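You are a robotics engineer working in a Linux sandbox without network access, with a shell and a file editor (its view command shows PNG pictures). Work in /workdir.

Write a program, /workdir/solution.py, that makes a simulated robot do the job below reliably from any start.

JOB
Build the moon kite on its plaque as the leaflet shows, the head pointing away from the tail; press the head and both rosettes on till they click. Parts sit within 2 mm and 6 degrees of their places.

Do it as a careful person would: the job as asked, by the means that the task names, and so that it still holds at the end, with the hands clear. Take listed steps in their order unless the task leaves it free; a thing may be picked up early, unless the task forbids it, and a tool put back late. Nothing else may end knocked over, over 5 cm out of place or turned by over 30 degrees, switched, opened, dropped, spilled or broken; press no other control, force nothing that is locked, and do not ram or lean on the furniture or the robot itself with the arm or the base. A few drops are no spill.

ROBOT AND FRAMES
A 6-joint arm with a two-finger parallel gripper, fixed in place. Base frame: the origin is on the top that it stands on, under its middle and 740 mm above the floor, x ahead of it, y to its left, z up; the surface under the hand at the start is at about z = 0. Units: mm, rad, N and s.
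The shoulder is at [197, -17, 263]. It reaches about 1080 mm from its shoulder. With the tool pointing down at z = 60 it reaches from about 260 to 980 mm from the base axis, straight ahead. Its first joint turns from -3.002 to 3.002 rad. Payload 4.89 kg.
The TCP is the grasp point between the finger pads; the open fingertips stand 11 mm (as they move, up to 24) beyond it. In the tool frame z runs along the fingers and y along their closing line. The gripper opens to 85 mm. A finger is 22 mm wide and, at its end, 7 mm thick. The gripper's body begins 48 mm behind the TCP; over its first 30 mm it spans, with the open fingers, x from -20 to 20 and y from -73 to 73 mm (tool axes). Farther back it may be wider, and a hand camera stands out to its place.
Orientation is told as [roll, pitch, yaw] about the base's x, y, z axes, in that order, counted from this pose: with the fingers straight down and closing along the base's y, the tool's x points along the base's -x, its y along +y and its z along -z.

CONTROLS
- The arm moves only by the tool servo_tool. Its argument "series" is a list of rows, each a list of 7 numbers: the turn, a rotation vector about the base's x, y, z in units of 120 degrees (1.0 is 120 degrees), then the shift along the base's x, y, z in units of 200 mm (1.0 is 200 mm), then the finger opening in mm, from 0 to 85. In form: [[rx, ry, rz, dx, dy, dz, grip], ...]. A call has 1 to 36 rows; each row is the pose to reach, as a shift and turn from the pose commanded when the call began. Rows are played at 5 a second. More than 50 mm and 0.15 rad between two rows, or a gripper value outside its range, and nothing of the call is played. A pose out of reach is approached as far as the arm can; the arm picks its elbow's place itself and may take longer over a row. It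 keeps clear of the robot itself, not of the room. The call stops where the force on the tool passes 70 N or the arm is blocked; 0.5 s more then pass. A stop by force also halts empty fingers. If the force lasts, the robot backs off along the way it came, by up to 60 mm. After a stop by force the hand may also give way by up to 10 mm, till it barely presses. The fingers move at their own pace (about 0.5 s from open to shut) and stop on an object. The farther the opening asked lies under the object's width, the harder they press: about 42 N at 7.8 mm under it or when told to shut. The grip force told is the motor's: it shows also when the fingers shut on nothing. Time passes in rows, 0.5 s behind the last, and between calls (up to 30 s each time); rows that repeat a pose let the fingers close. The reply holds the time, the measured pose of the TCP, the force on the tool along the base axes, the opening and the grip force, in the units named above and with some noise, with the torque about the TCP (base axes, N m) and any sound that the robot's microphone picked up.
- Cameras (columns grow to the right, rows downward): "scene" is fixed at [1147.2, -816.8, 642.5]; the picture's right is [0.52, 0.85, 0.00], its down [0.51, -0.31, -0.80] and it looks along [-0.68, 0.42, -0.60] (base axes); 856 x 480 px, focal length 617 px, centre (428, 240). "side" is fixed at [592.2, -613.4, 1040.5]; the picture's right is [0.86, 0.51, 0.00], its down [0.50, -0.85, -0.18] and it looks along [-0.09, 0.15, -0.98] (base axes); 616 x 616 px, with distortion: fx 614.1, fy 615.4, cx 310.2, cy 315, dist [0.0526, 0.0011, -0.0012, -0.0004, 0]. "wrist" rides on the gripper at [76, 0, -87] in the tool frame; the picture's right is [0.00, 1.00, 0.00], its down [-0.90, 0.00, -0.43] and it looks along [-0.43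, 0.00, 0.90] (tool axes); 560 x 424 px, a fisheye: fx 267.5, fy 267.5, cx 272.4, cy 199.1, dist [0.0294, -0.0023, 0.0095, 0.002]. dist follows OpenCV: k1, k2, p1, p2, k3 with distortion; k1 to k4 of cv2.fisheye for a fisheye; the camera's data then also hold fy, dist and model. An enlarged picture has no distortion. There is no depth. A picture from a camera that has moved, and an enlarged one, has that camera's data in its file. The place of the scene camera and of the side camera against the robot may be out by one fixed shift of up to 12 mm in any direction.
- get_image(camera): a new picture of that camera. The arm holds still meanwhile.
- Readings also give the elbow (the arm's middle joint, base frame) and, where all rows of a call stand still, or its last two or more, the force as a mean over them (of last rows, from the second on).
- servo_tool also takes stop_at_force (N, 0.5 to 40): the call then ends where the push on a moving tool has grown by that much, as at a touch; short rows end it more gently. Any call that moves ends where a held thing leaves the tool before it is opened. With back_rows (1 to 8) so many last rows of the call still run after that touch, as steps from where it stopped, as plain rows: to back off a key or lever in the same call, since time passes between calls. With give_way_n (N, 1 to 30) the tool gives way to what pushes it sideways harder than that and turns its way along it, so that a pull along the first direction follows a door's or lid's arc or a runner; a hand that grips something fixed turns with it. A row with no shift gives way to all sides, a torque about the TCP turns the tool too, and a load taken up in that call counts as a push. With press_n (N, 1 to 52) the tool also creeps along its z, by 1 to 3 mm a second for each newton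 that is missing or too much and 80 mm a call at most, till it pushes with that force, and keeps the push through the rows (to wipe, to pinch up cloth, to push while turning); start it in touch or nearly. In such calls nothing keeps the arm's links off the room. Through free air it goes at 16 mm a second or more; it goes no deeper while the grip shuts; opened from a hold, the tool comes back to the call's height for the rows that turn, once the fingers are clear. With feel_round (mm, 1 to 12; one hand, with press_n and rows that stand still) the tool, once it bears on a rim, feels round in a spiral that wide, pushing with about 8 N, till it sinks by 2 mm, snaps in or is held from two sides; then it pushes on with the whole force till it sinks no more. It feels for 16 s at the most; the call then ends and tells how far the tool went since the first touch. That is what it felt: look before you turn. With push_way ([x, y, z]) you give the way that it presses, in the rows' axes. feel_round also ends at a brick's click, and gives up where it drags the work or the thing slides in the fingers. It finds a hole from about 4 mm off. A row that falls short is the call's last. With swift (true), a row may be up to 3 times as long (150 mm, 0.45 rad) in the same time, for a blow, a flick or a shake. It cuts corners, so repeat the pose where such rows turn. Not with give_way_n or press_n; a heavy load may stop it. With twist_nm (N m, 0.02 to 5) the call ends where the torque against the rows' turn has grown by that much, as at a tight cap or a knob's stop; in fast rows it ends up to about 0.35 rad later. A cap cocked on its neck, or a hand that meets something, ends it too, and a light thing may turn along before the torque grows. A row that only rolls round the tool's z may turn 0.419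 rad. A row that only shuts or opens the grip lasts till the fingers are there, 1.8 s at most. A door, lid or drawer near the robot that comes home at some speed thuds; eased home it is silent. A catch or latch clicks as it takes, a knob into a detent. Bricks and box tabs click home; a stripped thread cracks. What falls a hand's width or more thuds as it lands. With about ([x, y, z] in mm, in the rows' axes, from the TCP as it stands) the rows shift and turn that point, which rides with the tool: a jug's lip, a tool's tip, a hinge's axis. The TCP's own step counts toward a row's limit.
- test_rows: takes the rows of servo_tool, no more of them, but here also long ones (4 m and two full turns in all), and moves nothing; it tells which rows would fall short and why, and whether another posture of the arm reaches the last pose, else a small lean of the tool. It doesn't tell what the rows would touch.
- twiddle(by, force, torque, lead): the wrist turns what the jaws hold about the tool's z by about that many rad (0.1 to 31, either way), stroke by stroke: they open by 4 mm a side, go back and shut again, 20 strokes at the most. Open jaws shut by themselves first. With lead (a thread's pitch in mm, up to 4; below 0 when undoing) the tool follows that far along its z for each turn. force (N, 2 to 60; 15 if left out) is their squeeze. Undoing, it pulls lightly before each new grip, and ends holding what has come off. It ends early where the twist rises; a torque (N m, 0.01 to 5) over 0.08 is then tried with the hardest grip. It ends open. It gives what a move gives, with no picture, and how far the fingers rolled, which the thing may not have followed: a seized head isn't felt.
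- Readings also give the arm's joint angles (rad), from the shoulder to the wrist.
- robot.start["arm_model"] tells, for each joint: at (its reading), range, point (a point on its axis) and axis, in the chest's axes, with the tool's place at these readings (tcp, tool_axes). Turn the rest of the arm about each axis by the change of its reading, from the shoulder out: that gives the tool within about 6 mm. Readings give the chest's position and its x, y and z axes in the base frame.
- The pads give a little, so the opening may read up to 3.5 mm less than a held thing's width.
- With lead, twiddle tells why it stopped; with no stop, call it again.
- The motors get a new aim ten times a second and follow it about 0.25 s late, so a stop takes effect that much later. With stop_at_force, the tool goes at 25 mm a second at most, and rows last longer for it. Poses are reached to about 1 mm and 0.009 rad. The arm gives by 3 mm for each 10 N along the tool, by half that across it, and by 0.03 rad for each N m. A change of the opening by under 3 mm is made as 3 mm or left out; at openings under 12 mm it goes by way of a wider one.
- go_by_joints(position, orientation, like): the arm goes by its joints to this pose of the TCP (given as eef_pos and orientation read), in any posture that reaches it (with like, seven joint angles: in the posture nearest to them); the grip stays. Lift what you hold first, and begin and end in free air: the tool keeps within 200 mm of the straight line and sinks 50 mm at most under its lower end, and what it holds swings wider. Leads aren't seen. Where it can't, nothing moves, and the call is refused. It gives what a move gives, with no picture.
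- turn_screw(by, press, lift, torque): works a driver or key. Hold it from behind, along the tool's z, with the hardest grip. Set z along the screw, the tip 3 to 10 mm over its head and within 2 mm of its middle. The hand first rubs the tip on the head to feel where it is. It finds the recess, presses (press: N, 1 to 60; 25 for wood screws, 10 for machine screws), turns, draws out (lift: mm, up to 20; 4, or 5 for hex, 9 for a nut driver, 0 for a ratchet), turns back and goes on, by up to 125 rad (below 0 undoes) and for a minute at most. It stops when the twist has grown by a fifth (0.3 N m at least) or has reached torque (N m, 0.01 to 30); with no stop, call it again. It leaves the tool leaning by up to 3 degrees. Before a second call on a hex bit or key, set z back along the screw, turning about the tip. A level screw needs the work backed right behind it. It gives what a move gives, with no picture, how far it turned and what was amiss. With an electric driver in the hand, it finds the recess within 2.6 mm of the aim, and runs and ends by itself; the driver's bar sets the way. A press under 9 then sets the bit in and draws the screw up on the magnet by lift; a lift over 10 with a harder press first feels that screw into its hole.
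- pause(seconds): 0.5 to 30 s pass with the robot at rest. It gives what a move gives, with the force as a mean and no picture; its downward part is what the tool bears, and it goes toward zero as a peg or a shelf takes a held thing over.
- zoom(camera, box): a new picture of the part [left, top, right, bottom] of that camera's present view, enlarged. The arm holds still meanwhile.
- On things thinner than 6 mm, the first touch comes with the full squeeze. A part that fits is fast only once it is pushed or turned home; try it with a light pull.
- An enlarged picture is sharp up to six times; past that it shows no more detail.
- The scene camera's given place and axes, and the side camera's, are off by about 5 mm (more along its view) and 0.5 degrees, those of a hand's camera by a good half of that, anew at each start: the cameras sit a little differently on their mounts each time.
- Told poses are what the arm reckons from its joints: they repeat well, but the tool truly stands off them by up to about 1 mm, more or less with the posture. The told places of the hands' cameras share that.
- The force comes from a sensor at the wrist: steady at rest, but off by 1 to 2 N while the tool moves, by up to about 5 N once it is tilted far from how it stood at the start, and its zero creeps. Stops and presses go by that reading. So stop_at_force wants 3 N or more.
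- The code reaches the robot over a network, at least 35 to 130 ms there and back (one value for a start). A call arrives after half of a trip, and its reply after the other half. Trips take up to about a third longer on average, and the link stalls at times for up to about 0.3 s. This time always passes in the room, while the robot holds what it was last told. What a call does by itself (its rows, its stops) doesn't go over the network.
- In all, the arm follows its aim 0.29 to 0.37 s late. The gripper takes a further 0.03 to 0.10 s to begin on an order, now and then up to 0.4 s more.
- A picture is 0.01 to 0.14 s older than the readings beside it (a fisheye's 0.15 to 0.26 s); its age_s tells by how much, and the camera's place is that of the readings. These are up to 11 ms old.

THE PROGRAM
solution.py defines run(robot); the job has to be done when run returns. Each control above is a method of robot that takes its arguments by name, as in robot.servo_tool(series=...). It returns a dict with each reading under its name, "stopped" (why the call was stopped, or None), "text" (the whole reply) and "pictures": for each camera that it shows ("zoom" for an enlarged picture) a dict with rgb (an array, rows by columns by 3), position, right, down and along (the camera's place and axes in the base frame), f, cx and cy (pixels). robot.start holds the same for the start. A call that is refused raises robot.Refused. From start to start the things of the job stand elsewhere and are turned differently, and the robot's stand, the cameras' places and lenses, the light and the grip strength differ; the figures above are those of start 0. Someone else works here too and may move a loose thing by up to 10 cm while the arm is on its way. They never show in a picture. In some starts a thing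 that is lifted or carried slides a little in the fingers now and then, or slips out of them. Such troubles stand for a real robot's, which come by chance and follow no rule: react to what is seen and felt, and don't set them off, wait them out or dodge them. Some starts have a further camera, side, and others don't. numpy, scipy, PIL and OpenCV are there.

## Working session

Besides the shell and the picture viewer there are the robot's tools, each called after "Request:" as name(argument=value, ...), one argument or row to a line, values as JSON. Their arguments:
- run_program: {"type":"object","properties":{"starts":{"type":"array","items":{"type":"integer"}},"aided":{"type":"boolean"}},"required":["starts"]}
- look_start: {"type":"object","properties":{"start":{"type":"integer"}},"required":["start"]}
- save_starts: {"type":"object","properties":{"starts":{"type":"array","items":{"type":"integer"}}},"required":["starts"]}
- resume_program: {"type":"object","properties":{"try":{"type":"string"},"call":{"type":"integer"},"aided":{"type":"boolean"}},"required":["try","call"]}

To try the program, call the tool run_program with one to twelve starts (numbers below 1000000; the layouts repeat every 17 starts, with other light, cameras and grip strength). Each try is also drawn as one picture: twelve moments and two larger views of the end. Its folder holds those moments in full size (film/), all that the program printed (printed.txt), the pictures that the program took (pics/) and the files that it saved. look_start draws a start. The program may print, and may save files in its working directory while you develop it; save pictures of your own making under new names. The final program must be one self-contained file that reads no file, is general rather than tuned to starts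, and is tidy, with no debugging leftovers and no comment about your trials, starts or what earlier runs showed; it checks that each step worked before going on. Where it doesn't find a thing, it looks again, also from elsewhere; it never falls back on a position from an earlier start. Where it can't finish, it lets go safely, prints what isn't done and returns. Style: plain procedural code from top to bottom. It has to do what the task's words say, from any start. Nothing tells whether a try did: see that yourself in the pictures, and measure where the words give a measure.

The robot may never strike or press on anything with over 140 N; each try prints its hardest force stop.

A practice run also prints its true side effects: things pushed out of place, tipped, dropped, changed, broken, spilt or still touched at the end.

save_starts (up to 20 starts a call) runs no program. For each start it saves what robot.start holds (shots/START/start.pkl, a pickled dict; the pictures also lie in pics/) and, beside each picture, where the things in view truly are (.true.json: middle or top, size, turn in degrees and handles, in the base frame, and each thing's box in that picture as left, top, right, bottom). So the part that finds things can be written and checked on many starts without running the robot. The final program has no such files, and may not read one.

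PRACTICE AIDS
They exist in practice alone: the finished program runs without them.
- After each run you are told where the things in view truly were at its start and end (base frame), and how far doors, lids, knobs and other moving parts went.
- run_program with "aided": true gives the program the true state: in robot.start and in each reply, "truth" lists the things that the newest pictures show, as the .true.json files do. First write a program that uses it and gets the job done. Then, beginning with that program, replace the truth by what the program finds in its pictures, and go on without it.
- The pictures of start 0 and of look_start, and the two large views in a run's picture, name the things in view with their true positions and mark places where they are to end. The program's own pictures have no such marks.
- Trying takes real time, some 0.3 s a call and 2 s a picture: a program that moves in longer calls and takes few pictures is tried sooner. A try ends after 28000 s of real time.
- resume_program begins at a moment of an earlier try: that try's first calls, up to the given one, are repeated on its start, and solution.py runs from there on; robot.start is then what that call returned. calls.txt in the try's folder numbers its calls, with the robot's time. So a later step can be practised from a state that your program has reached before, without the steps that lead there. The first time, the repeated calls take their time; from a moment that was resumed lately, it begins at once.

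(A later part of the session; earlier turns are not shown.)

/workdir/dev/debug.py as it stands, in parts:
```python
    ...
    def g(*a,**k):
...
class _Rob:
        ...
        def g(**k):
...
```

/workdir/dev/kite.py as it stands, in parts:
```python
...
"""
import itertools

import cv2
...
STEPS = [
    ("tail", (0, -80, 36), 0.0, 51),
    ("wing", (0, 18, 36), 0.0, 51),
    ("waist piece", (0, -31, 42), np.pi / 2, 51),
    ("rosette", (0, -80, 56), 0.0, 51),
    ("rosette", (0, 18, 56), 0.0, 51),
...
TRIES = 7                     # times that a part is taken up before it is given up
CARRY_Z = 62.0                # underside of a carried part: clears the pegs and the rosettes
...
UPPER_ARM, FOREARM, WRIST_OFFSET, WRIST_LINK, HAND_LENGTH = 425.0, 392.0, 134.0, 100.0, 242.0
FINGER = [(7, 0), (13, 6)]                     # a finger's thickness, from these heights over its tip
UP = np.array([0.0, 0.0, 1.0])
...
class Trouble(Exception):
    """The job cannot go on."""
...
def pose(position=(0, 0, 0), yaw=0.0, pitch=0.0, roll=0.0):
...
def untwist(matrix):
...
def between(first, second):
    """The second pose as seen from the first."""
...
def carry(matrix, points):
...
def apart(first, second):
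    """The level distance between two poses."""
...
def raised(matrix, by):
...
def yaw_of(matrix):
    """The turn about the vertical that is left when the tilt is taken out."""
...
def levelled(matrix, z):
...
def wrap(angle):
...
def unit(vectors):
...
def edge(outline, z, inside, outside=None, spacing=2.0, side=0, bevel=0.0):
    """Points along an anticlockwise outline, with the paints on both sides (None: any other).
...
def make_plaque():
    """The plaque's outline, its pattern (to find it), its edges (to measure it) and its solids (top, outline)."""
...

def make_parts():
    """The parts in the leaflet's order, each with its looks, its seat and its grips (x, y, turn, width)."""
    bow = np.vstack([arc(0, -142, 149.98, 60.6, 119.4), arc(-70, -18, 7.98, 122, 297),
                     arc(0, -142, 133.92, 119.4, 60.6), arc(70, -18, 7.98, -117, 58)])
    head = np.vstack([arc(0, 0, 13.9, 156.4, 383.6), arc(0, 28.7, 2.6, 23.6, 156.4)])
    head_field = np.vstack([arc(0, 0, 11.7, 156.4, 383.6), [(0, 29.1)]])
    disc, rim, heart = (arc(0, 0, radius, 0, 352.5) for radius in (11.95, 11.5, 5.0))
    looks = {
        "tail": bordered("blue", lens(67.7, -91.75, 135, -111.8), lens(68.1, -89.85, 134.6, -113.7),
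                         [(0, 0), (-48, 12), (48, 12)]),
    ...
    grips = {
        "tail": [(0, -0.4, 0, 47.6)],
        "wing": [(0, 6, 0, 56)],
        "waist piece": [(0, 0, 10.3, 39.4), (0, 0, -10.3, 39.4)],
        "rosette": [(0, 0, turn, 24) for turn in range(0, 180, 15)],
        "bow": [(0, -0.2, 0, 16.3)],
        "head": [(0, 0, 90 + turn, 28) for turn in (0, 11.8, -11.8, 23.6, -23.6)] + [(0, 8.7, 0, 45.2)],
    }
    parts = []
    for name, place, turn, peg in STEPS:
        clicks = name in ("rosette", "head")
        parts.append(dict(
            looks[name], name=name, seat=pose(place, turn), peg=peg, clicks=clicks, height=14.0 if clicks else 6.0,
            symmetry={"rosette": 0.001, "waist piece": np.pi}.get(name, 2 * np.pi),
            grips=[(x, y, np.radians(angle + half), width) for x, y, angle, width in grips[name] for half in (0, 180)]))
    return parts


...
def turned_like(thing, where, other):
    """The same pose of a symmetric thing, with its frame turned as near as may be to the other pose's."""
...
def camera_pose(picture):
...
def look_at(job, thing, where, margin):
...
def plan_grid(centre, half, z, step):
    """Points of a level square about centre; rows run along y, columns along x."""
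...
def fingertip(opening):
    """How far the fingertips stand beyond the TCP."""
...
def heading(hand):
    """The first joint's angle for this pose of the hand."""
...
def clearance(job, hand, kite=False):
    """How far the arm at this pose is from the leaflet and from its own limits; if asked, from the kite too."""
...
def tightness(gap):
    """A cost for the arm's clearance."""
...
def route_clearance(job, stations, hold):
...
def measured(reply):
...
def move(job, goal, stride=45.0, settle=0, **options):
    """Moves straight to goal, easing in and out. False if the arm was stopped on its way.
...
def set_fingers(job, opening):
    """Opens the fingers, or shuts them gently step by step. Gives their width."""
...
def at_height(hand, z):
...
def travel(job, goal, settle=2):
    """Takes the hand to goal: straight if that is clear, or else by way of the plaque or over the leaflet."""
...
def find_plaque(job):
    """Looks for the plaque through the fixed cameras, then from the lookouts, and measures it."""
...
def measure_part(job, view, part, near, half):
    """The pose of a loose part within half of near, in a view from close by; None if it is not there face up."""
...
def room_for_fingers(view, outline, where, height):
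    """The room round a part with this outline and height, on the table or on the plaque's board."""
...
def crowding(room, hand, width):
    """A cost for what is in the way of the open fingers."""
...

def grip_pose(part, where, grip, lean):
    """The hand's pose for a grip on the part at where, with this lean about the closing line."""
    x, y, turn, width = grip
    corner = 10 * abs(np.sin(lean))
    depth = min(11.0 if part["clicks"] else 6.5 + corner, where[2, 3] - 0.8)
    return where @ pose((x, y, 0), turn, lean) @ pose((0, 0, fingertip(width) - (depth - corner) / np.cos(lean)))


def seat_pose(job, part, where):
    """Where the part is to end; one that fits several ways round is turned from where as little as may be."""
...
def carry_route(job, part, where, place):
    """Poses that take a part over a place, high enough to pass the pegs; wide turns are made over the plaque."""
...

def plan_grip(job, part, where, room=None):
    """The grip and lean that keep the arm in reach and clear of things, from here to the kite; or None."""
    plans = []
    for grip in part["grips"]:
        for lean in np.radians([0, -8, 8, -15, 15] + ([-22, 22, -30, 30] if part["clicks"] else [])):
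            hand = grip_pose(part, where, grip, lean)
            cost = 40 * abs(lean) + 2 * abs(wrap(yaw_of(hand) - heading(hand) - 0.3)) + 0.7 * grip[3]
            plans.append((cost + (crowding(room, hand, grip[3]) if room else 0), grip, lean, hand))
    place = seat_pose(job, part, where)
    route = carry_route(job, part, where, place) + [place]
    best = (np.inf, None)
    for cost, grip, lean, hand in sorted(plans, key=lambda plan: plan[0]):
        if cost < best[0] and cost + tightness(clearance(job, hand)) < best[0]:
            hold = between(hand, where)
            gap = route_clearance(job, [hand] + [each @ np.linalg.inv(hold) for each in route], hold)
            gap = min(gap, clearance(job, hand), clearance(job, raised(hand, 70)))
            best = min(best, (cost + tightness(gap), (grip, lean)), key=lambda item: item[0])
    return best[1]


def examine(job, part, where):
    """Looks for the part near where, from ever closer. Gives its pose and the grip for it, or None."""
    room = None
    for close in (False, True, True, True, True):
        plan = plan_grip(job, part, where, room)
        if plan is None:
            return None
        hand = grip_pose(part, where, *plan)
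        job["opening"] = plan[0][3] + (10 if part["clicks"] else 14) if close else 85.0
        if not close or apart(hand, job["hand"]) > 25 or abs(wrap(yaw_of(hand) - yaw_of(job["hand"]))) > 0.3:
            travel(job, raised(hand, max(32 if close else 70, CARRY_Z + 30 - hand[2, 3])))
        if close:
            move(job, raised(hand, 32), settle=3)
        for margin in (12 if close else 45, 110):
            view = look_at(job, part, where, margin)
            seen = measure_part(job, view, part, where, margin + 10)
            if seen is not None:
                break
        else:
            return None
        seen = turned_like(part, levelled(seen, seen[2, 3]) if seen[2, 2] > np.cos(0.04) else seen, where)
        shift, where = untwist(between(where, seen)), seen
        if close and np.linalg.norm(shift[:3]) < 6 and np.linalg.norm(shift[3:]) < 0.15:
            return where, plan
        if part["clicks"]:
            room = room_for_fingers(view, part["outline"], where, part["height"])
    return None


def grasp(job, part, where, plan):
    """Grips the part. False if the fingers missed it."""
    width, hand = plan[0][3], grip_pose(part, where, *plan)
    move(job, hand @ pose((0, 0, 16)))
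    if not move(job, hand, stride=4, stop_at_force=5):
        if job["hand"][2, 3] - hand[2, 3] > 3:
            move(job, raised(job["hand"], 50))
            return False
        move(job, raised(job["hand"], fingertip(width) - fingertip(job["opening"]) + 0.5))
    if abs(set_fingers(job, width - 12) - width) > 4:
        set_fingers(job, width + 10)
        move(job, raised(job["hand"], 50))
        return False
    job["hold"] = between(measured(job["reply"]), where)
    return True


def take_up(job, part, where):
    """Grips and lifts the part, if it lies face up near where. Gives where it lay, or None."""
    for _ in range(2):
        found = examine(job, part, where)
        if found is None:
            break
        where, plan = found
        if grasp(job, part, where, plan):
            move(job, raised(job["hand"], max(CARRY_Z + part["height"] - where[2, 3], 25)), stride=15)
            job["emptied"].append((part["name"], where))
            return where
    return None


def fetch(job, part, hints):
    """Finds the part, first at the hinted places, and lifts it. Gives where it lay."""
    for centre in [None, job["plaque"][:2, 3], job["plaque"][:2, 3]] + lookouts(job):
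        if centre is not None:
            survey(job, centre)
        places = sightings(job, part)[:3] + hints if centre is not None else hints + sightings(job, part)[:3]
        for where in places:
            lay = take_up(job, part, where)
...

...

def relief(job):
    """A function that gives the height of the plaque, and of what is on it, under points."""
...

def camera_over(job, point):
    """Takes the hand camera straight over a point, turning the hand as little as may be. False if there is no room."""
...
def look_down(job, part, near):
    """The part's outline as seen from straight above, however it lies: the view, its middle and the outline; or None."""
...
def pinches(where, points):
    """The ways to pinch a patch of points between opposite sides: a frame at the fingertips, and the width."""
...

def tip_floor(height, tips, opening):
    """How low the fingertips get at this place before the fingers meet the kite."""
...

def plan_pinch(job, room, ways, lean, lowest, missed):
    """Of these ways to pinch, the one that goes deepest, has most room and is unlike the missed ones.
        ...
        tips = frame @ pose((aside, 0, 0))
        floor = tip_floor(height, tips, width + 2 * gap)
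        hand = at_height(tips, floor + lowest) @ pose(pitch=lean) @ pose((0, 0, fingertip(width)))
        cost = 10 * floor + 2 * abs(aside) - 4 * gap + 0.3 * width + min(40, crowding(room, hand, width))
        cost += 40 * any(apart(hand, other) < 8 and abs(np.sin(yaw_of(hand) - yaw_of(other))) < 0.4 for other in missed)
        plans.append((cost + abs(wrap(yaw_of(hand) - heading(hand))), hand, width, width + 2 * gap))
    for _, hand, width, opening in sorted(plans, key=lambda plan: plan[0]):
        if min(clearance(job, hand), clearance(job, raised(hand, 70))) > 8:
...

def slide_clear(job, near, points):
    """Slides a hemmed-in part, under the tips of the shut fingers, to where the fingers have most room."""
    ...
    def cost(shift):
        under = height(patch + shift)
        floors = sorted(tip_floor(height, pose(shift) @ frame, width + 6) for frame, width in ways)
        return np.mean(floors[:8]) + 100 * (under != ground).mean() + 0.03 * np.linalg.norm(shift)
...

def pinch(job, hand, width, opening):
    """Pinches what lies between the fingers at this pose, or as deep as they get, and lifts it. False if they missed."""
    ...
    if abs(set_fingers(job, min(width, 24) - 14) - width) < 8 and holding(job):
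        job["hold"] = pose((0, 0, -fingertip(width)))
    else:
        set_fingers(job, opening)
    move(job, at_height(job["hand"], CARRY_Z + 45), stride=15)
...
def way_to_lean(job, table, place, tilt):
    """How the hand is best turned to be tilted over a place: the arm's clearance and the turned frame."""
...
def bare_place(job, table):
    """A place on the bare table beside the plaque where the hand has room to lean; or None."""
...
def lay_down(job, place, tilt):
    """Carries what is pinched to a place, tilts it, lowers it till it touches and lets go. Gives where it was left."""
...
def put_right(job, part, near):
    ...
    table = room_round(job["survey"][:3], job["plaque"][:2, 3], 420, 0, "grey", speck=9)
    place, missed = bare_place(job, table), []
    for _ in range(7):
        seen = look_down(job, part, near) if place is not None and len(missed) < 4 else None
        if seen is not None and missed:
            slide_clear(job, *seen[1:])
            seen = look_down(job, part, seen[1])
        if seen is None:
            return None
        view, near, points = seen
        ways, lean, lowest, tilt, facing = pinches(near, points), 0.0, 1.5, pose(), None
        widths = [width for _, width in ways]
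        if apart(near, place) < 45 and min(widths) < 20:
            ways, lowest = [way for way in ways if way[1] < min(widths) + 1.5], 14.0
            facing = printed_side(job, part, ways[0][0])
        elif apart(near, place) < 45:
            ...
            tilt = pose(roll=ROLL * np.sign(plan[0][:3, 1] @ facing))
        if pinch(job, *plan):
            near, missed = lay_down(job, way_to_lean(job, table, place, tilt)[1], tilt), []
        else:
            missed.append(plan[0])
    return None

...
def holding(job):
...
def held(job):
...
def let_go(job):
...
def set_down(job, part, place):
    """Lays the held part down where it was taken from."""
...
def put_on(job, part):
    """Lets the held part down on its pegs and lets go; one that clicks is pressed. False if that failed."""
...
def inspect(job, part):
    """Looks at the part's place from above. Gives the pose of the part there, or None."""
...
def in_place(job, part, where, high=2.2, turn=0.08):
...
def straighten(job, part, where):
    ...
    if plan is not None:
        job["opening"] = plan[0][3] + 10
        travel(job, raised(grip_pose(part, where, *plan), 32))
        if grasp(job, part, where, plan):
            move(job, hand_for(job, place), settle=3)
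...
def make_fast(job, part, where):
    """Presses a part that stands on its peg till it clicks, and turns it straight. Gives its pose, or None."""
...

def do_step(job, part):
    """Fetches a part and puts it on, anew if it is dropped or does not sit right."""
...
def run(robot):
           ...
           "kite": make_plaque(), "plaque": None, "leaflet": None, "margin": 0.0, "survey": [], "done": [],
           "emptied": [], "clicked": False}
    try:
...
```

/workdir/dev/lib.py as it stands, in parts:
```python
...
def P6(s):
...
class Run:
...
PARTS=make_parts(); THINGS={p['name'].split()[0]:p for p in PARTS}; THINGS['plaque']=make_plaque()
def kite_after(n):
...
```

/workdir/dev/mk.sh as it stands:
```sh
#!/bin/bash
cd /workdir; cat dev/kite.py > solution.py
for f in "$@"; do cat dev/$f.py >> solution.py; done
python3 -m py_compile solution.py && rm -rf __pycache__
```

View /workdir/v/sheet.png

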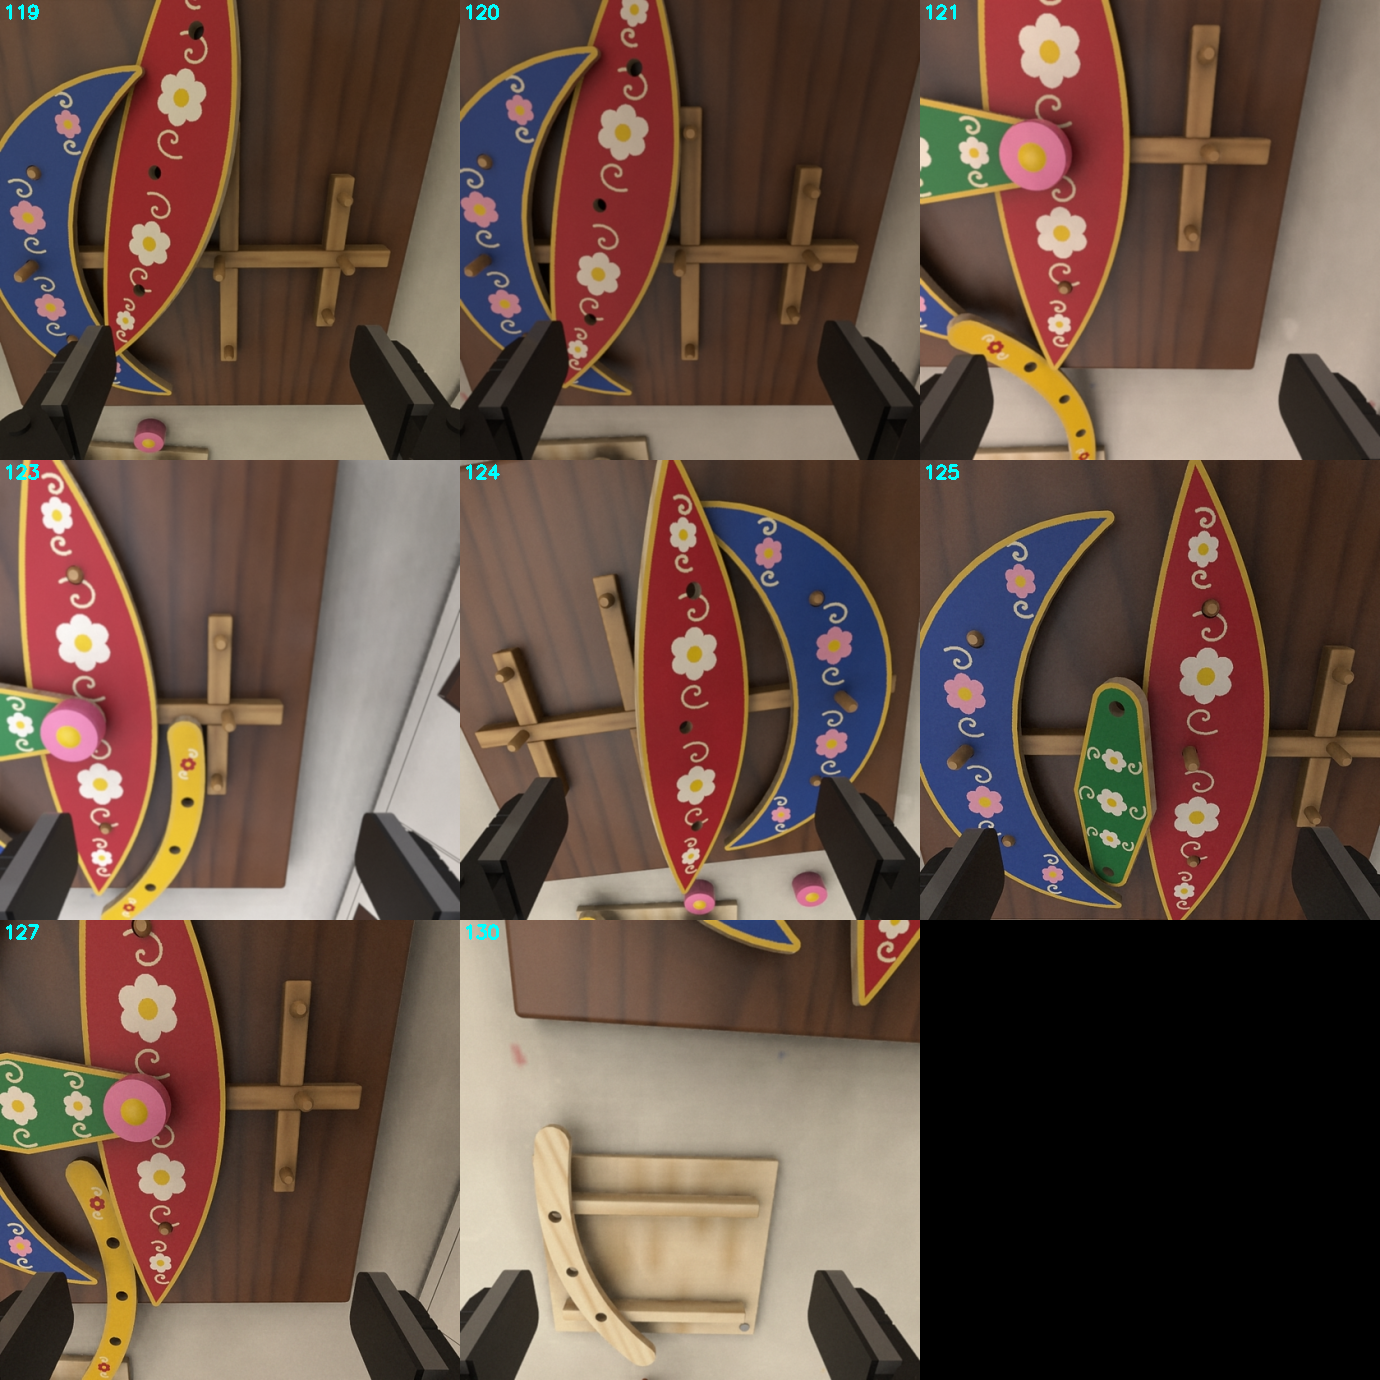

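```bash
cd /workdir; cp dev/kite.py dev/kite_v6.py; python3 - <<'E'
s=open('dev/kite.py').read()
def rep(a,b,n=1):
    global s
    assert s.count(a)==n,(s.count(a),a)
    s=s.replace(a,b)
def cut(a,b):
    global s
    i=s.index(a); j=s.index(b,i); t=s[i:j]; s=s[:i]+s[j:]; return t
rep("FINGER = [(7, 0), (13, 6)]                     # a finger's thickness, from these heights over its tip",
    "FINGER = [(7, 0), (13, 6), (13, 20)]           # a finger's thickness at these heights over its tip")
# grips all along
rep('''def make_parts():
''','''def grip_across(outline, x):
    """The narrowest grip across a long part near x: its middle, its turn in degrees and its width."""
    points = edge(outline, 0, None, spacing=0.5)["points"]
    cut = points[np.abs(points[:, 0] - x) < 0.5, 1]
    grips = []
    for turn in range(-48, 49, 2):
        frame = pose((x, (cut.min() + cut.max()) / 2, 0), np.radians(turn))
        along, across, _ = carry(np.linalg.inv(frame), points).T
        across = across[(np.abs(along) < 11) & (np.abs(across) < 45)]
        grips.append((*carry(frame, (0, (across.min() + across.max()) / 2, 0))[:2], turn, np.ptp(across)))
    return min(grips, key=lambda grip: grip[3])


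def make_parts():
''')
rep('''    parts = []
    for name, place, turn, peg in STEPS:
''','''    for name, reach in (("tail", 60), ("wing", 75), ("waist piece", 45), ("bow", 60)):
        grips[name] += [grip_across(looks[name]["outline"], x) for x in range(-reach, reach + 1, 15) if x]
    parts = []
    for name, place, turn, peg in STEPS:
''')
relief=cut('def relief(job):','def camera_over(')
cut('def tip_floor(','def plan_pinch(')
rep('''def grip_pose(part, where, grip, lean):''',relief+'''def overlap(height, tips, width, opening):
    """How deep the kite or the table reaches into fingers that shut from opening to width, with their tips at this pose."""
    points = []
    for thickness, above in FINGER:
        across = np.linspace(width / 2, opening / 2 + thickness + 1, 7)
        points.append(np.stack(np.meshgrid(np.linspace(-12.5, 12.5, 9), np.r_[across, -across], above), -1).reshape(-1, 3))
    points = carry(tips, np.vstack(points))
    return (height(points) - points[:, 2]).max()


def misses_like(job, hand):
    """How often the fingers have lately missed at a pose like this one."""
    return sum(np.linalg.norm(carry(hand, -20 * UP) - carry(other, -20 * UP)) < 9
               and abs(np.sin(yaw_of(hand) - yaw_of(other))) < 0.4 for other in job["missed"])


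def grip_pose(part, where, grip, lean):''')
rep('''    x, y, turn, width = grip
    corner = 10 * abs(np.sin(lean))
    depth = min(11.0 if part["clicks"] else 6.5 + corner, where[2, 3] - 0.8)
''','''    x, y, turn, width = grip
    corner = 10 * abs(np.sin(lean))
    depth = min(11.0 if part["clicks"] else 6.5 + corner, max(carry(where, (x, y, 0))[2], 6) - 0.8)
''')
a=s.index('def plan_grip('); b=s.index('def take_up(')
s=s[:a]+'''def plan_grip(job, part, where, view=None):
    """The grip that keeps the arm in reach and clear of things, from here to the kite; or None.

    Given a view of the part, the fingers keep clear of what lies round it, too.
    Gives the hand's pose in the part's frame, the width and the opening."""
    height, plans = relief(job), []
    room = room_for_fingers(view, part["outline"], where, part["height"]) if view and part["clicks"] else None
    leans = np.radians([0, -8, 8, -15, 15] + ([-22, 22, -30, 30] if part["clicks"] else []))
    for grip, lean, (gap, cost) in itertools.product(part["grips"], leans, [(5 if part["clicks"] else 7, 0), (3, 15)]):
        hand, width = grip_pose(part, where, grip, lean), grip[3]
        cost += 40 * abs(lean) + 2 * abs(wrap(yaw_of(hand) - heading(hand) - 0.3)) + 0.7 * width
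        cost += 40 + 0.7 * abs(grip[0]) if grip[0] else 0
        if view:
            short = overlap(height, hand @ pose((0, 0, -fingertip(width))), width, width + 2 * gap)
            cost += 50 * max(0, short - 1.5) + 80 * misses_like(job, hand) + (crowding(room, hand, width) if room else 0)
        plans.append((cost, hand, width, width + 2 * gap))
    place = seat_pose(job, part, where)
    route = carry_route(job, part, where, place) + [place]
    best = (np.inf, None)
    for cost, hand, width, opening in sorted(plans, key=lambda plan: plan[0]):
        if cost < best[0] and cost + tightness(clearance(job, hand)) < best[0]:
            hold = between(hand, where)
            gap = route_clearance(job, [hand] + [each @ np.linalg.inv(hold) for each in route], hold)
            gap = min(gap, clearance(job, hand), clearance(job, raised(hand, 70)))
            best = min(best, (cost + tightness(gap), (between(where, hand), width, opening)), key=lambda item: item[0])
    return best[1]


def examine(job, part, where):
    """Looks for the part near where, from ever closer. Gives its pose and the grip for it, or None."""
    view = None
    for close in (False, True, True, True, True):
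        plan = plan_grip(job, part, where, view)
        if plan is None:
            return None
        hand = where @ plan[0]
        job["opening"] = plan[2] if close else 85.0
        if not close or apart(hand, job["hand"]) > 25 or abs(wrap(yaw_of(hand) - yaw_of(job["hand"]))) > 0.3:
            travel(job, raised(hand, max(32 if close else 70, CARRY_Z + 30 - hand[2, 3])))
        if close:
            move(job, at_height(hand, max(hand[2, 3] + 32, LOOK_Z)), settle=3)
        for margin in (12 if close else 45, 110):
            view = look_at(job, part, where, margin)
            seen = measure_part(job, view, part, where, margin + 10)
            if seen is not None:
                break
        else:
            return None
        seen = turned_like(part, levelled(seen, seen[2, 3]) if seen[2, 2] > np.cos(0.04) else seen, where)
        shift, where = untwist(between(where, seen)), seen
        if close and np.linalg.norm(shift[:3]) < 6 and np.linalg.norm(shift[3:]) < 0.15:
            return where, plan
    return None


def grasp(job, where, plan):
    """Grips the part that lies at where. False if the fingers missed it."""
    hand, width = where @ plan[0], plan[1]
    move(job, hand @ pose((0, 0, 16)), **({"stop_at_force": 5} if hand[2, 2] < 0.98 else {}))
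    if not move(job, hand, stride=4, stop_at_force=5):
        move(job, job["hand"] @ pose((0, 0, fingertip(width) - fingertip(job["opening"]) + 0.5)))
    if job["hand"][2, 3] - hand[2, 3] < 5 and abs(set_fingers(job, width - 12) - width) < 4:
        job["hold"], job["missed"] = between(measured(job["reply"]), where), []
        return True
    job["missed"].append(hand)
    set_fingers(job, plan[2])
    move(job, raised(job["hand"], 50))
    return False


'''+s[b:]
rep("move(job, at_height(hand, max(hand[2, 3] + 32, LOOK_Z)), settle=3)","move(job, raised(hand, 32), settle=3)")
rep('''    move(job, hand @ pose((0, 0, 16)), **({"stop_at_force": 5} if hand[2, 2] < 0.98 else {}))
''','''    move(job, hand @ pose((0, 0, 24)))
''')
rep('''    for _ in range(2):
        found = examine(job, part, where)''','''    for _ in range(2 if part["clicks"] else 4):
        found = examine(job, part, where)''')
rep("grasp(job, part, where, plan)","grasp(job, where, plan)",2)
rep('''        job["opening"] = plan[0][3] + 10
        travel(job, raised(grip_pose(part, where, *plan), 32))
''','''        job["opening"] = plan[2]
        travel(job, raised(where @ plan[0], 32))
''')
rep("def plan_pinch(job, room, ways, lean, lowest, missed):","def plan_pinch(job, room, ways, lean, lowest):")
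rep('''        floor = tip_floor(height, tips, width + 2 * gap)
''','''        floor = max(overlap(height, at_height(tips, 0), width, width + 2 * gap), height(tips[None, :3, 3])[0])
''')
rep('''        cost += 40 * any(apart(hand, other) < 8 and abs(np.sin(yaw_of(hand) - yaw_of(other))) < 0.4 for other in missed)
        plans.append((cost + abs(wrap(yaw_of(hand) - heading(hand))), hand, width, width + 2 * gap))
''','''        cost += 40 * (misses_like(job, hand) > 0) + abs(wrap(yaw_of(hand) - heading(hand)))
        plans.append((cost, hand, width, width + 2 * gap))
''')
rep("sorted(tip_floor(height, pose(shift) @ frame, width + 6) for frame, width in ways)","sorted(overlap(height, pose(shift) @ at_height(frame, 0), width, width + 6) for frame, width in ways)")
rep('''    place, missed = bare_place(job, table), []
''','''    place, job["missed"] = bare_place(job, table), []
''')
rep('len(missed) < 4','len(job["missed"]) < 4'); rep('if seen is not None and missed:','if seen is not None and job["missed"]:')
rep("ways, lean, lowest, missed)","ways, lean, lowest)")
rep('''            near, missed = lay_down(job, way_to_lean(job, table, place, tilt)[1], tilt), []
        else:
            missed.append(plan[0])
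''','''            near = lay_down(job, way_to_lean(job, table, place, tilt)[1], tilt)
''')
rep('''        job["hold"] = pose((0, 0, -fingertip(width)))
    else:
''','''        job["hold"], job["missed"] = pose((0, 0, -fingertip(width))), []
    else:
        job["missed"].append(hand)
''')
rep('''"emptied": [], "clicked": False}''','''"emptied": [], "missed": [], "clicked": False}''')
open('dev/kite.py','w').write(s)
E
cat > dev/t35.py <<'E'
from lib import *
import time
for p in PARTS[:3]+PARTS[5:6]: print(p['name'],[tuple(round(float(v),1) for v in (g[0],g[1],np.degrees(g[2]),g[3])) for g in p['grips'][::2] if g[0]>=0])
for d in sorted(glob.glob('runs/018_start*'))[:-1]:
    r=Run(d); last=max(i for i,l in enumerate(r.L) if l.startswith('DROP'))
    i=[i for i,l in enumerate(r.L) if i>last and l.startswith("< examine [")][0]
    name=r.L[last].split()[1]; part=THINGS[name]; n=[k for k,p in enumerate(PARTS) if p is part][0]
    lf=P6([l for l in r.L if l.startswith('< find_leaflet')][-1][15:].split(' cpu')[0])
    job=dict(r.job,kite=kite_after(n),leaflet=lf,margin=0,missed=[]); w=P6(r.L[i].split("'")[1]); out=[]
    for k in range(4):
        t=time.time(); g,width,op=plan_grip(job,part,w,{'a':1}); t=time.time()-t; hand=w@g; job['missed'].append(hand)
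        out.append('x%d lean%d gap%d short %.1f'%(carry(g,-20*UP)[0],np.degrees(np.arccos(min(1,g[2,2]))),(op-width)/2+.1,overlap(relief(job),hand@pose((0,0,-fingertip(width))),width,op)))
    print(d[-3:],name,out,'%.1fs'%t)
E
python3 dev/t35.py
```

```text
tail [(0.0, -0.4, 0.0, 47.6), (15.0, 0.9, 6.0, 47.5), (29.9, 4.4, 14.0, 46.0), (45.0, 10.2, 20.0, 43.0), (59.7, 19.9, 30.0, 37.8)]
wing [(0.0, 6.0, 0.0, 56.0), (15.0, 5.9, 0.0, 56.0), (30.0, 5.2, -2.0, 54.4), (44.9, 3.5, -6.0, 50.7), (60.0, 2.9, -4.0, 44.9), (74.9, 0.9, -6.0, 36.7)]
waist piece [(0.0, 0.0, 10.3, 39.4), (0.0, 0.0, -10.3, 39.4), (15.0, -0.0, 0.0, 38.5), (30.0, -0.0, 0.0, 33.1), (45.0, 0.0, 0.0, 27.7)]
bow [(0.0, -0.2, 0.0, 16.3), (15.0, -1.1, -6.0, 16.5), (30.0, -3.5, -12.0, 16.5), (44.9, -7.6, -18.0, 16.6), (59.9, -13.6, -24.0, 16.6)]
119 wing ['x-60 lean7 gap3 short 4.8', 'x-74 lean0 gap3 short 4.8', 'x-60 lean7 gap3 short 4.8', 'x-74 lean0 gap3 short 4.8'] 0.1s
120 wing ['x74 lean0 gap7 short 3.4', 'x59 lean7 gap3 short 3.8', 'x74 lean0 gap7 short 3.4', 'x59 lean7 gap3 short 3.8'] 0.1s
121 bow ['x14 lean0 gap7 short -4.3', 'x29 lean0 gap7 short -1.9', 'x44 lean0 gap7 short -0.2', 'x59 lean0 gap7 short 0.8'] 0.1s
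123 bow ['x-14 lean8 gap3 short 5.4', 'x0 lean8 gap3 short 6.5', 'x59 lean14 gap7 short 5.7', 'x-14 lean8 gap3 short 5.4'] 0.1s
124 wing ['x14 lean0 gap7 short -1.1', 'x28 lean14 gap7 short -1.1', 'x43 lean15 gap3 short -5.2', 'x75 lean8 gap3 short 2.0'] 0.1s
125 waist ['x0 lean0 gap3 short 0.5', 'x-44 lean0 gap7 short -5.3', 'x0 lean0 gap3 short 0.5', 'x-29 lean15 gap3 short 1.9'] 0.1s
127 bow ['x14 lean0 gap7 short 0.6', 'x29 lean0 gap7 short 0.6', 'x44 lean0 gap7 short -19.4', 'x59 lean0 gap7 short -19.4'] 0.1s
```

```bash
cd /workdir; python3 - <<'E'
s=open('dev/kite.py').read()
def rep(a,b,n=1):
    global s
    assert s.count(a)==n,(s.count(a),a)
    s=s.replace(a,b)
def cut(a,b):
    global s
    i=s.index(a); j=s.index(b,i); t=s[i:j]; s=s[:i]+s[j:]; return t
cut('def slide_clear(','def pinch(job')
cut('def take_up(','def fetch(')
rep('def fetch(job, part, hints):','''def slide_clear(job, part, rim, ways):
    """Slides a hemmed-in part, under the tips of the shut fingers, to where it can be gripped. False if it was left.

    The rim is points round its top; the ways are frames on its top, each with the width there."""
    height = relief(job)

    def cost(shift):
        depths = sorted(overlap(height, pose(shift) @ frame, width, width + 6) for frame, width in ways)
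        barred = [(height(rim + share * shift) > rim[:, 2] - part["height"] + 2.5).mean() for share in (0.5, 1)]
        return (np.maximum(depths[:len(ways) // 4 + 1], -part["height"]).mean() + 50 * sum(barred) + 6 * (barred[1] > 0)
                + 0.03 * np.linalg.norm(shift))

    def snugness(tips):
        return max(overlap(height, tips, 0, 0), -3) + np.linalg.norm(tips[:3, 3] - rim.mean(0)) / 30

    shift = min(plan_grid((0, 0), 24, 0, 3).reshape(-1, 3), key=cost)
    frames = [pose(frame[:3, 3] + ahead * unit(shift), yaw_of(frame) + turn)
              for frame, _ in ways for ahead in (0, 3) for turn in (0, np.pi)]
    hands = [raised(tips, fingertip(0)) for tips in sorted(frames, key=snugness)]
    hand = next((hand for hand in hands if min(clearance(job, hand), clearance(job, pose(shift) @ hand)) > 8), None)
    if hand is None or not shift.any():
        return False
    job["opening"] = 0.0
    travel(job, raised(hand, 25))
    if not move(job, raised(hand, -4), stride=4, stop_at_force=4):
        move(job, raised(job["hand"], -1.5), settle=1)
        move(job, pose(shift) @ job["hand"], stride=2, settle=2)
    move(job, raised(job["hand"], 40), stride=15)
    return True


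def free_part(job, part, where, plan):
    """Slides the part clear if it is tucked under another, or the fingers have no room beside it. True if it did."""
    height, (grip, width, opening) = relief(job), plan
    rim = carry(where, edge(part["outline"], 0, None)["points"])
    short = overlap(height, where @ grip @ pose((0, 0, -fingertip(width))), width, opening)
    ways = [(where @ pose((x, y, 0), turn), width) for x, y, turn, width in part["grips"][::2]]
    return (short > 3 or (height(rim) > rim[:, 2] + 3).mean() > 0.01) and slide_clear(job, part, rim, ways)


def take_up(job, part, where):
    """Grips and lifts the part, if it lies face up near where. Gives where it lay, or None."""
    job["missed"] = []
    for attempt in range(7):
        found = examine(job, part, where) if len(job["missed"]) < (2 if part["clicks"] else 4) else None
        if found is None:
            break
        where, plan = found
        if attempt in (0, 1, 3, 5) and free_part(job, part, where, plan):
            continue
        if grasp(job, where, plan):
            move(job, raised(job["hand"], max(CARRY_Z + part["height"] - where[2, 3], 25)), stride=15)
            job["emptied"].append((part["name"], where))
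            return where
    return None


def fetch(job, part, hints):''')
rep('''        if seen is not None and job["missed"]:
            slide_clear(job, *seen[1:])
            seen = look_down(job, part, seen[1])
        if seen is None:
            return None
        view, near, points = seen
        ways, lean, lowest, tilt, facing = pinches(near, points), 0.0, 1.5, pose(), None
''','''        if seen is None:
            return None
        view, near, points = seen
        ways, lean, lowest, tilt, facing = pinches(near, points), 0.0, 1.5, pose(), None
        if hemmed and slide_clear(job, part, carry(near, np.c_[points, 0 * points[:, 0]]), ways[:len(ways) // 2]):
            hemmed = False
            continue
''')
rep('''    place, job["missed"] = bare_place(job, table), []
    for _ in range(7):''','''    place, hemmed, job["missed"] = bare_place(job, table), False, []
    for _ in range(10):''')
rep('''        if pinch(job, *plan):
            near''','''        hemmed = not pinch(job, *plan)
        if not hemmed:
            near''')
open('dev/kite.py','w').write(s)
E
cat > dev/t36.py <<'E'
from lib import *
import time,kite
log=[]
kite.travel=lambda *a,**k:True
def mv(job,goal,**k):
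    job['hand']=goal; log.append(goal); return 'stop_at_force' not in k
kite.move=mv
for d in sorted(glob.glob('runs/018_start*'))[:-1]:
    r=Run(d); last=max(i for i,l in enumerate(r.L) if l.startswith('DROP'))
    i=[i for i,l in enumerate(r.L) if i>last and l.startswith("< examine [")][0]
    name=r.L[last].split()[1]; part=THINGS[name]; n=[k for k,p in enumerate(PARTS) if p is part][0]
    lf=P6([l for l in r.L if l.startswith('< find_leaflet')][-1][15:].split(' cpu')[0])
    job=dict(r.job,kite=kite_after(n),leaflet=lf,margin=0,missed=[],hand=pose()); w=P6(r.L[i].split("'")[1]); out=[]
    for k in range(3):
        plan=plan_grip(job,part,w,{'a':1}); g,width,op=plan; hand=w@g
        out.append('x%d short %.1f'%(carry(g,-20*UP)[0],overlap(relief(job),hand@pose((0,0,-fingertip(width))),width,op)))
        log.clear(); t=time.time()
        if not free_part(job,part,w,plan): break
        sh=(log[2]-log[1])[:3,3]; out.append('slide %s at %s %.1fs'%((sh@r.plaque[:3,:3])[:2].round(),between(w,log[0])[:2,3].round(),time.time()-t)); w=pose(sh)@w
    print(d[-3:],name,out)
kite.clearance=lambda *a,**k:99
job=dict(kite=kite_after(3),plaque=pose((550,-330,0)),leaflet=None,margin=0,hand=pose(),missed=[])
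pts=np.array([(x,y) for x in np.arange(-12,12.1,.7) for y in np.arange(-12,12.1,.7) if x*x+y*y<=144])
for xy in [(-46,-32),(-44,-16),(-33,-38),(-33,-16),(-75,-13),(-62,-25),(-50,60),(-105,-12),(-20,100),(-80,80)]:
    near=pose((550+xy[0],-330+xy[1],34)); log.clear(); t=time.time(); ways=pinches(near,pts); slide_clear(job,PARTS[3],carry(near,np.c_[pts,0*pts[:,0]]),ways[:30])
    sh=(log[2]-log[1])[:3,3] if log else np.zeros(3)
    p=plan_pinch(job,lambda q:np.full(len(q),99.),pinches(pose(sh)@near,pts),0,1.5)
    print(xy,xy+sh[:2],round(p[0][2,3]-fingertip(p[1]),1),round(p[2]),'%.1f s'%(time.time()-t),(log[0]-near)[:2,3] if log else '')
E
python3 dev/t36.py
```

```text
119 wing ['x-60 short 4.8', 'slide [ 5. 18.] at [ 2. 12.] 0.6s', 'x0 short 1.4']
120 wing ['x74 short 3.4', 'slide [17. 25.] at [2. 9.] 0.6s', 'x0 short 0.2']
121 bow ['x14 short -4.3']
123 bow ['x-14 short 5.4', 'slide [3. 0.] at [-2. -1.] 0.6s', 'x29 short -0.4']
124 wing ['x14 short -1.1']
125 waist ['x0 short 0.5', 'slide [-6.  2.] at [-4.  7.] 0.5s', 'x0 short 0.9']
127 bow ['x14 short 0.6']
(-46, -32) [-52. -23.] 21.5 30 1.9 s [0.02 0.07]
(-44, -16) [-50. -19.] 21.5 30 1.9 s [0.07 0.06]
(-33, -38) [-51. -20.] 31.5 30 1.9 s [-0.1   0.25]
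(-33, -16) [-51. -16.] 31.5 37 1.9 s [0.2  0.04]
(-75, -13) [-51. -16.] 31.5 37 1.9 s [0.02 0.07]
(-62, -25) [-53. -22.] 21.5 30 1.9 s [0.02 0.07]
(-50, 60) [-59.  75.] 21.5 37 1.9 s [0.07 0.06]
(-105, -12) [-111.  -21.] 21.5 37 1.8 s [0.06 0.07]
(-20, 100) [-20. 118.] 21.5 36 1.9 s [0.07 0.06]
(-80, 80) [-80.  80.] 21.5 36 1.9 s 
```

```bash
cd /workdir; python3 - <<'E'
s=open('dev/kite.py').read()
def rep(a,b,n=1):
    global s
    assert s.count(a)==n,(s.count(a),a)
    s=s.replace(a,b)
rep('apart(hand, job["hand"]) > 25 or','apart(hand, job["hand"]) > 6 or')
a=s.index('def do_step(')
s=s[:a]+'''def do_step(job, part, hints):
    """Fetches a part and puts it on, anew if it is dropped or does not sit right. True if that went smoothly."""
    for attempt in range(TRIES):
        lay = fetch(job, part, hints)
        try:
            on = put_on(job, part)
        except (Trouble, job["robot"].Refused):
            set_down(job, part, lay)
            raise
        if on:
            where = make_fast(job, part, inspect(job, part)) if part["clicks"] else inspect(job, part)
            if in_place(job, part, where):
                return attempt == 0
            if part["clicks"] and job["clicked"]:
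                print(f"The {part['name']} clicked, but was not seen to sit right.")
                return False
            hints = [job["plaque"] @ part["seat"] if where is None else where]
        elif holding(job):
            set_down(job, part, lay)
            hints = [lay]
        else:
            hints = [levelled(held(job), min(held(job)[2, 3], 30))]
            job["hold"] = None
    raise Trouble(f"the {part['name']} did not go on")


def count_done(job, parts):
    job["done"], job["kite"] = parts, functools.reduce(with_part, parts, make_plaque())


def build(job, parts):
    """Takes the steps in their order. A mishap with the wing may have unseated the tail, which lies loose till then."""
    for part in parts:
        smooth = do_step(job, part, [])
        count_done(job, job["done"] + [part])
        tail = parts[0]
        if part["name"] == "wing" and not smooth and not in_place(job, tail, inspect(job, tail)):
            count_done(job, [part])
            do_step(job, tail, [job["plaque"] @ tail["seat"]])
            count_done(job, [tail, part])


def withdraw(job):
    """Lays down what the hand still holds, and lifts the hand clear."""
    if job["hold"] is not None:
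        move(job, at_height(job["hand"], fingertip(0)), stride=5, stop_at_force=4)
        let_go(job)
    move(job, at_height(job["hand"], max(job["hand"][2, 3], 200)))


def run(robot):
    hand, parts = measured(robot.start), make_parts()
    job = {"robot": robot, "reply": robot.start, "hand": hand, "readings": 5, "opening": 85.0, "hold": None,
           "mount": between(hand, camera_pose(robot.start["pictures"]["wrist"])), "mount_error": np.eye(4),
           "fixed_cameras": [camera for camera in robot.start["pictures"] if camera != "wrist"], "white": {},
           "kite": make_plaque(), "plaque": None, "leaflet": None, "margin": 0.0, "survey": [], "done": [],
           "emptied": [], "missed": [], "clicked": False}
    try:
        find_plaque(job)
        build(job, parts)
        print("The kite is built.")
    except (Trouble, robot.Refused) as trouble:
        missing = [part["name"] for part in parts if not any(part is other for other in job["done"])]
        print(f"Stopped: {trouble}. Not on the kite: {', '.join(missing)}.")
    try:
        withdraw(job)
    except (Trouble, robot.Refused) as trouble:
        print(f"The hand was not lifted clear: {trouble}.")
'''
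rep("import itertools\n","import functools\nimport itertools\n")
open('dev/kite.py','w').write(s)
E
dev/mk.sh debug dropflat
```

```text
(no output)
```

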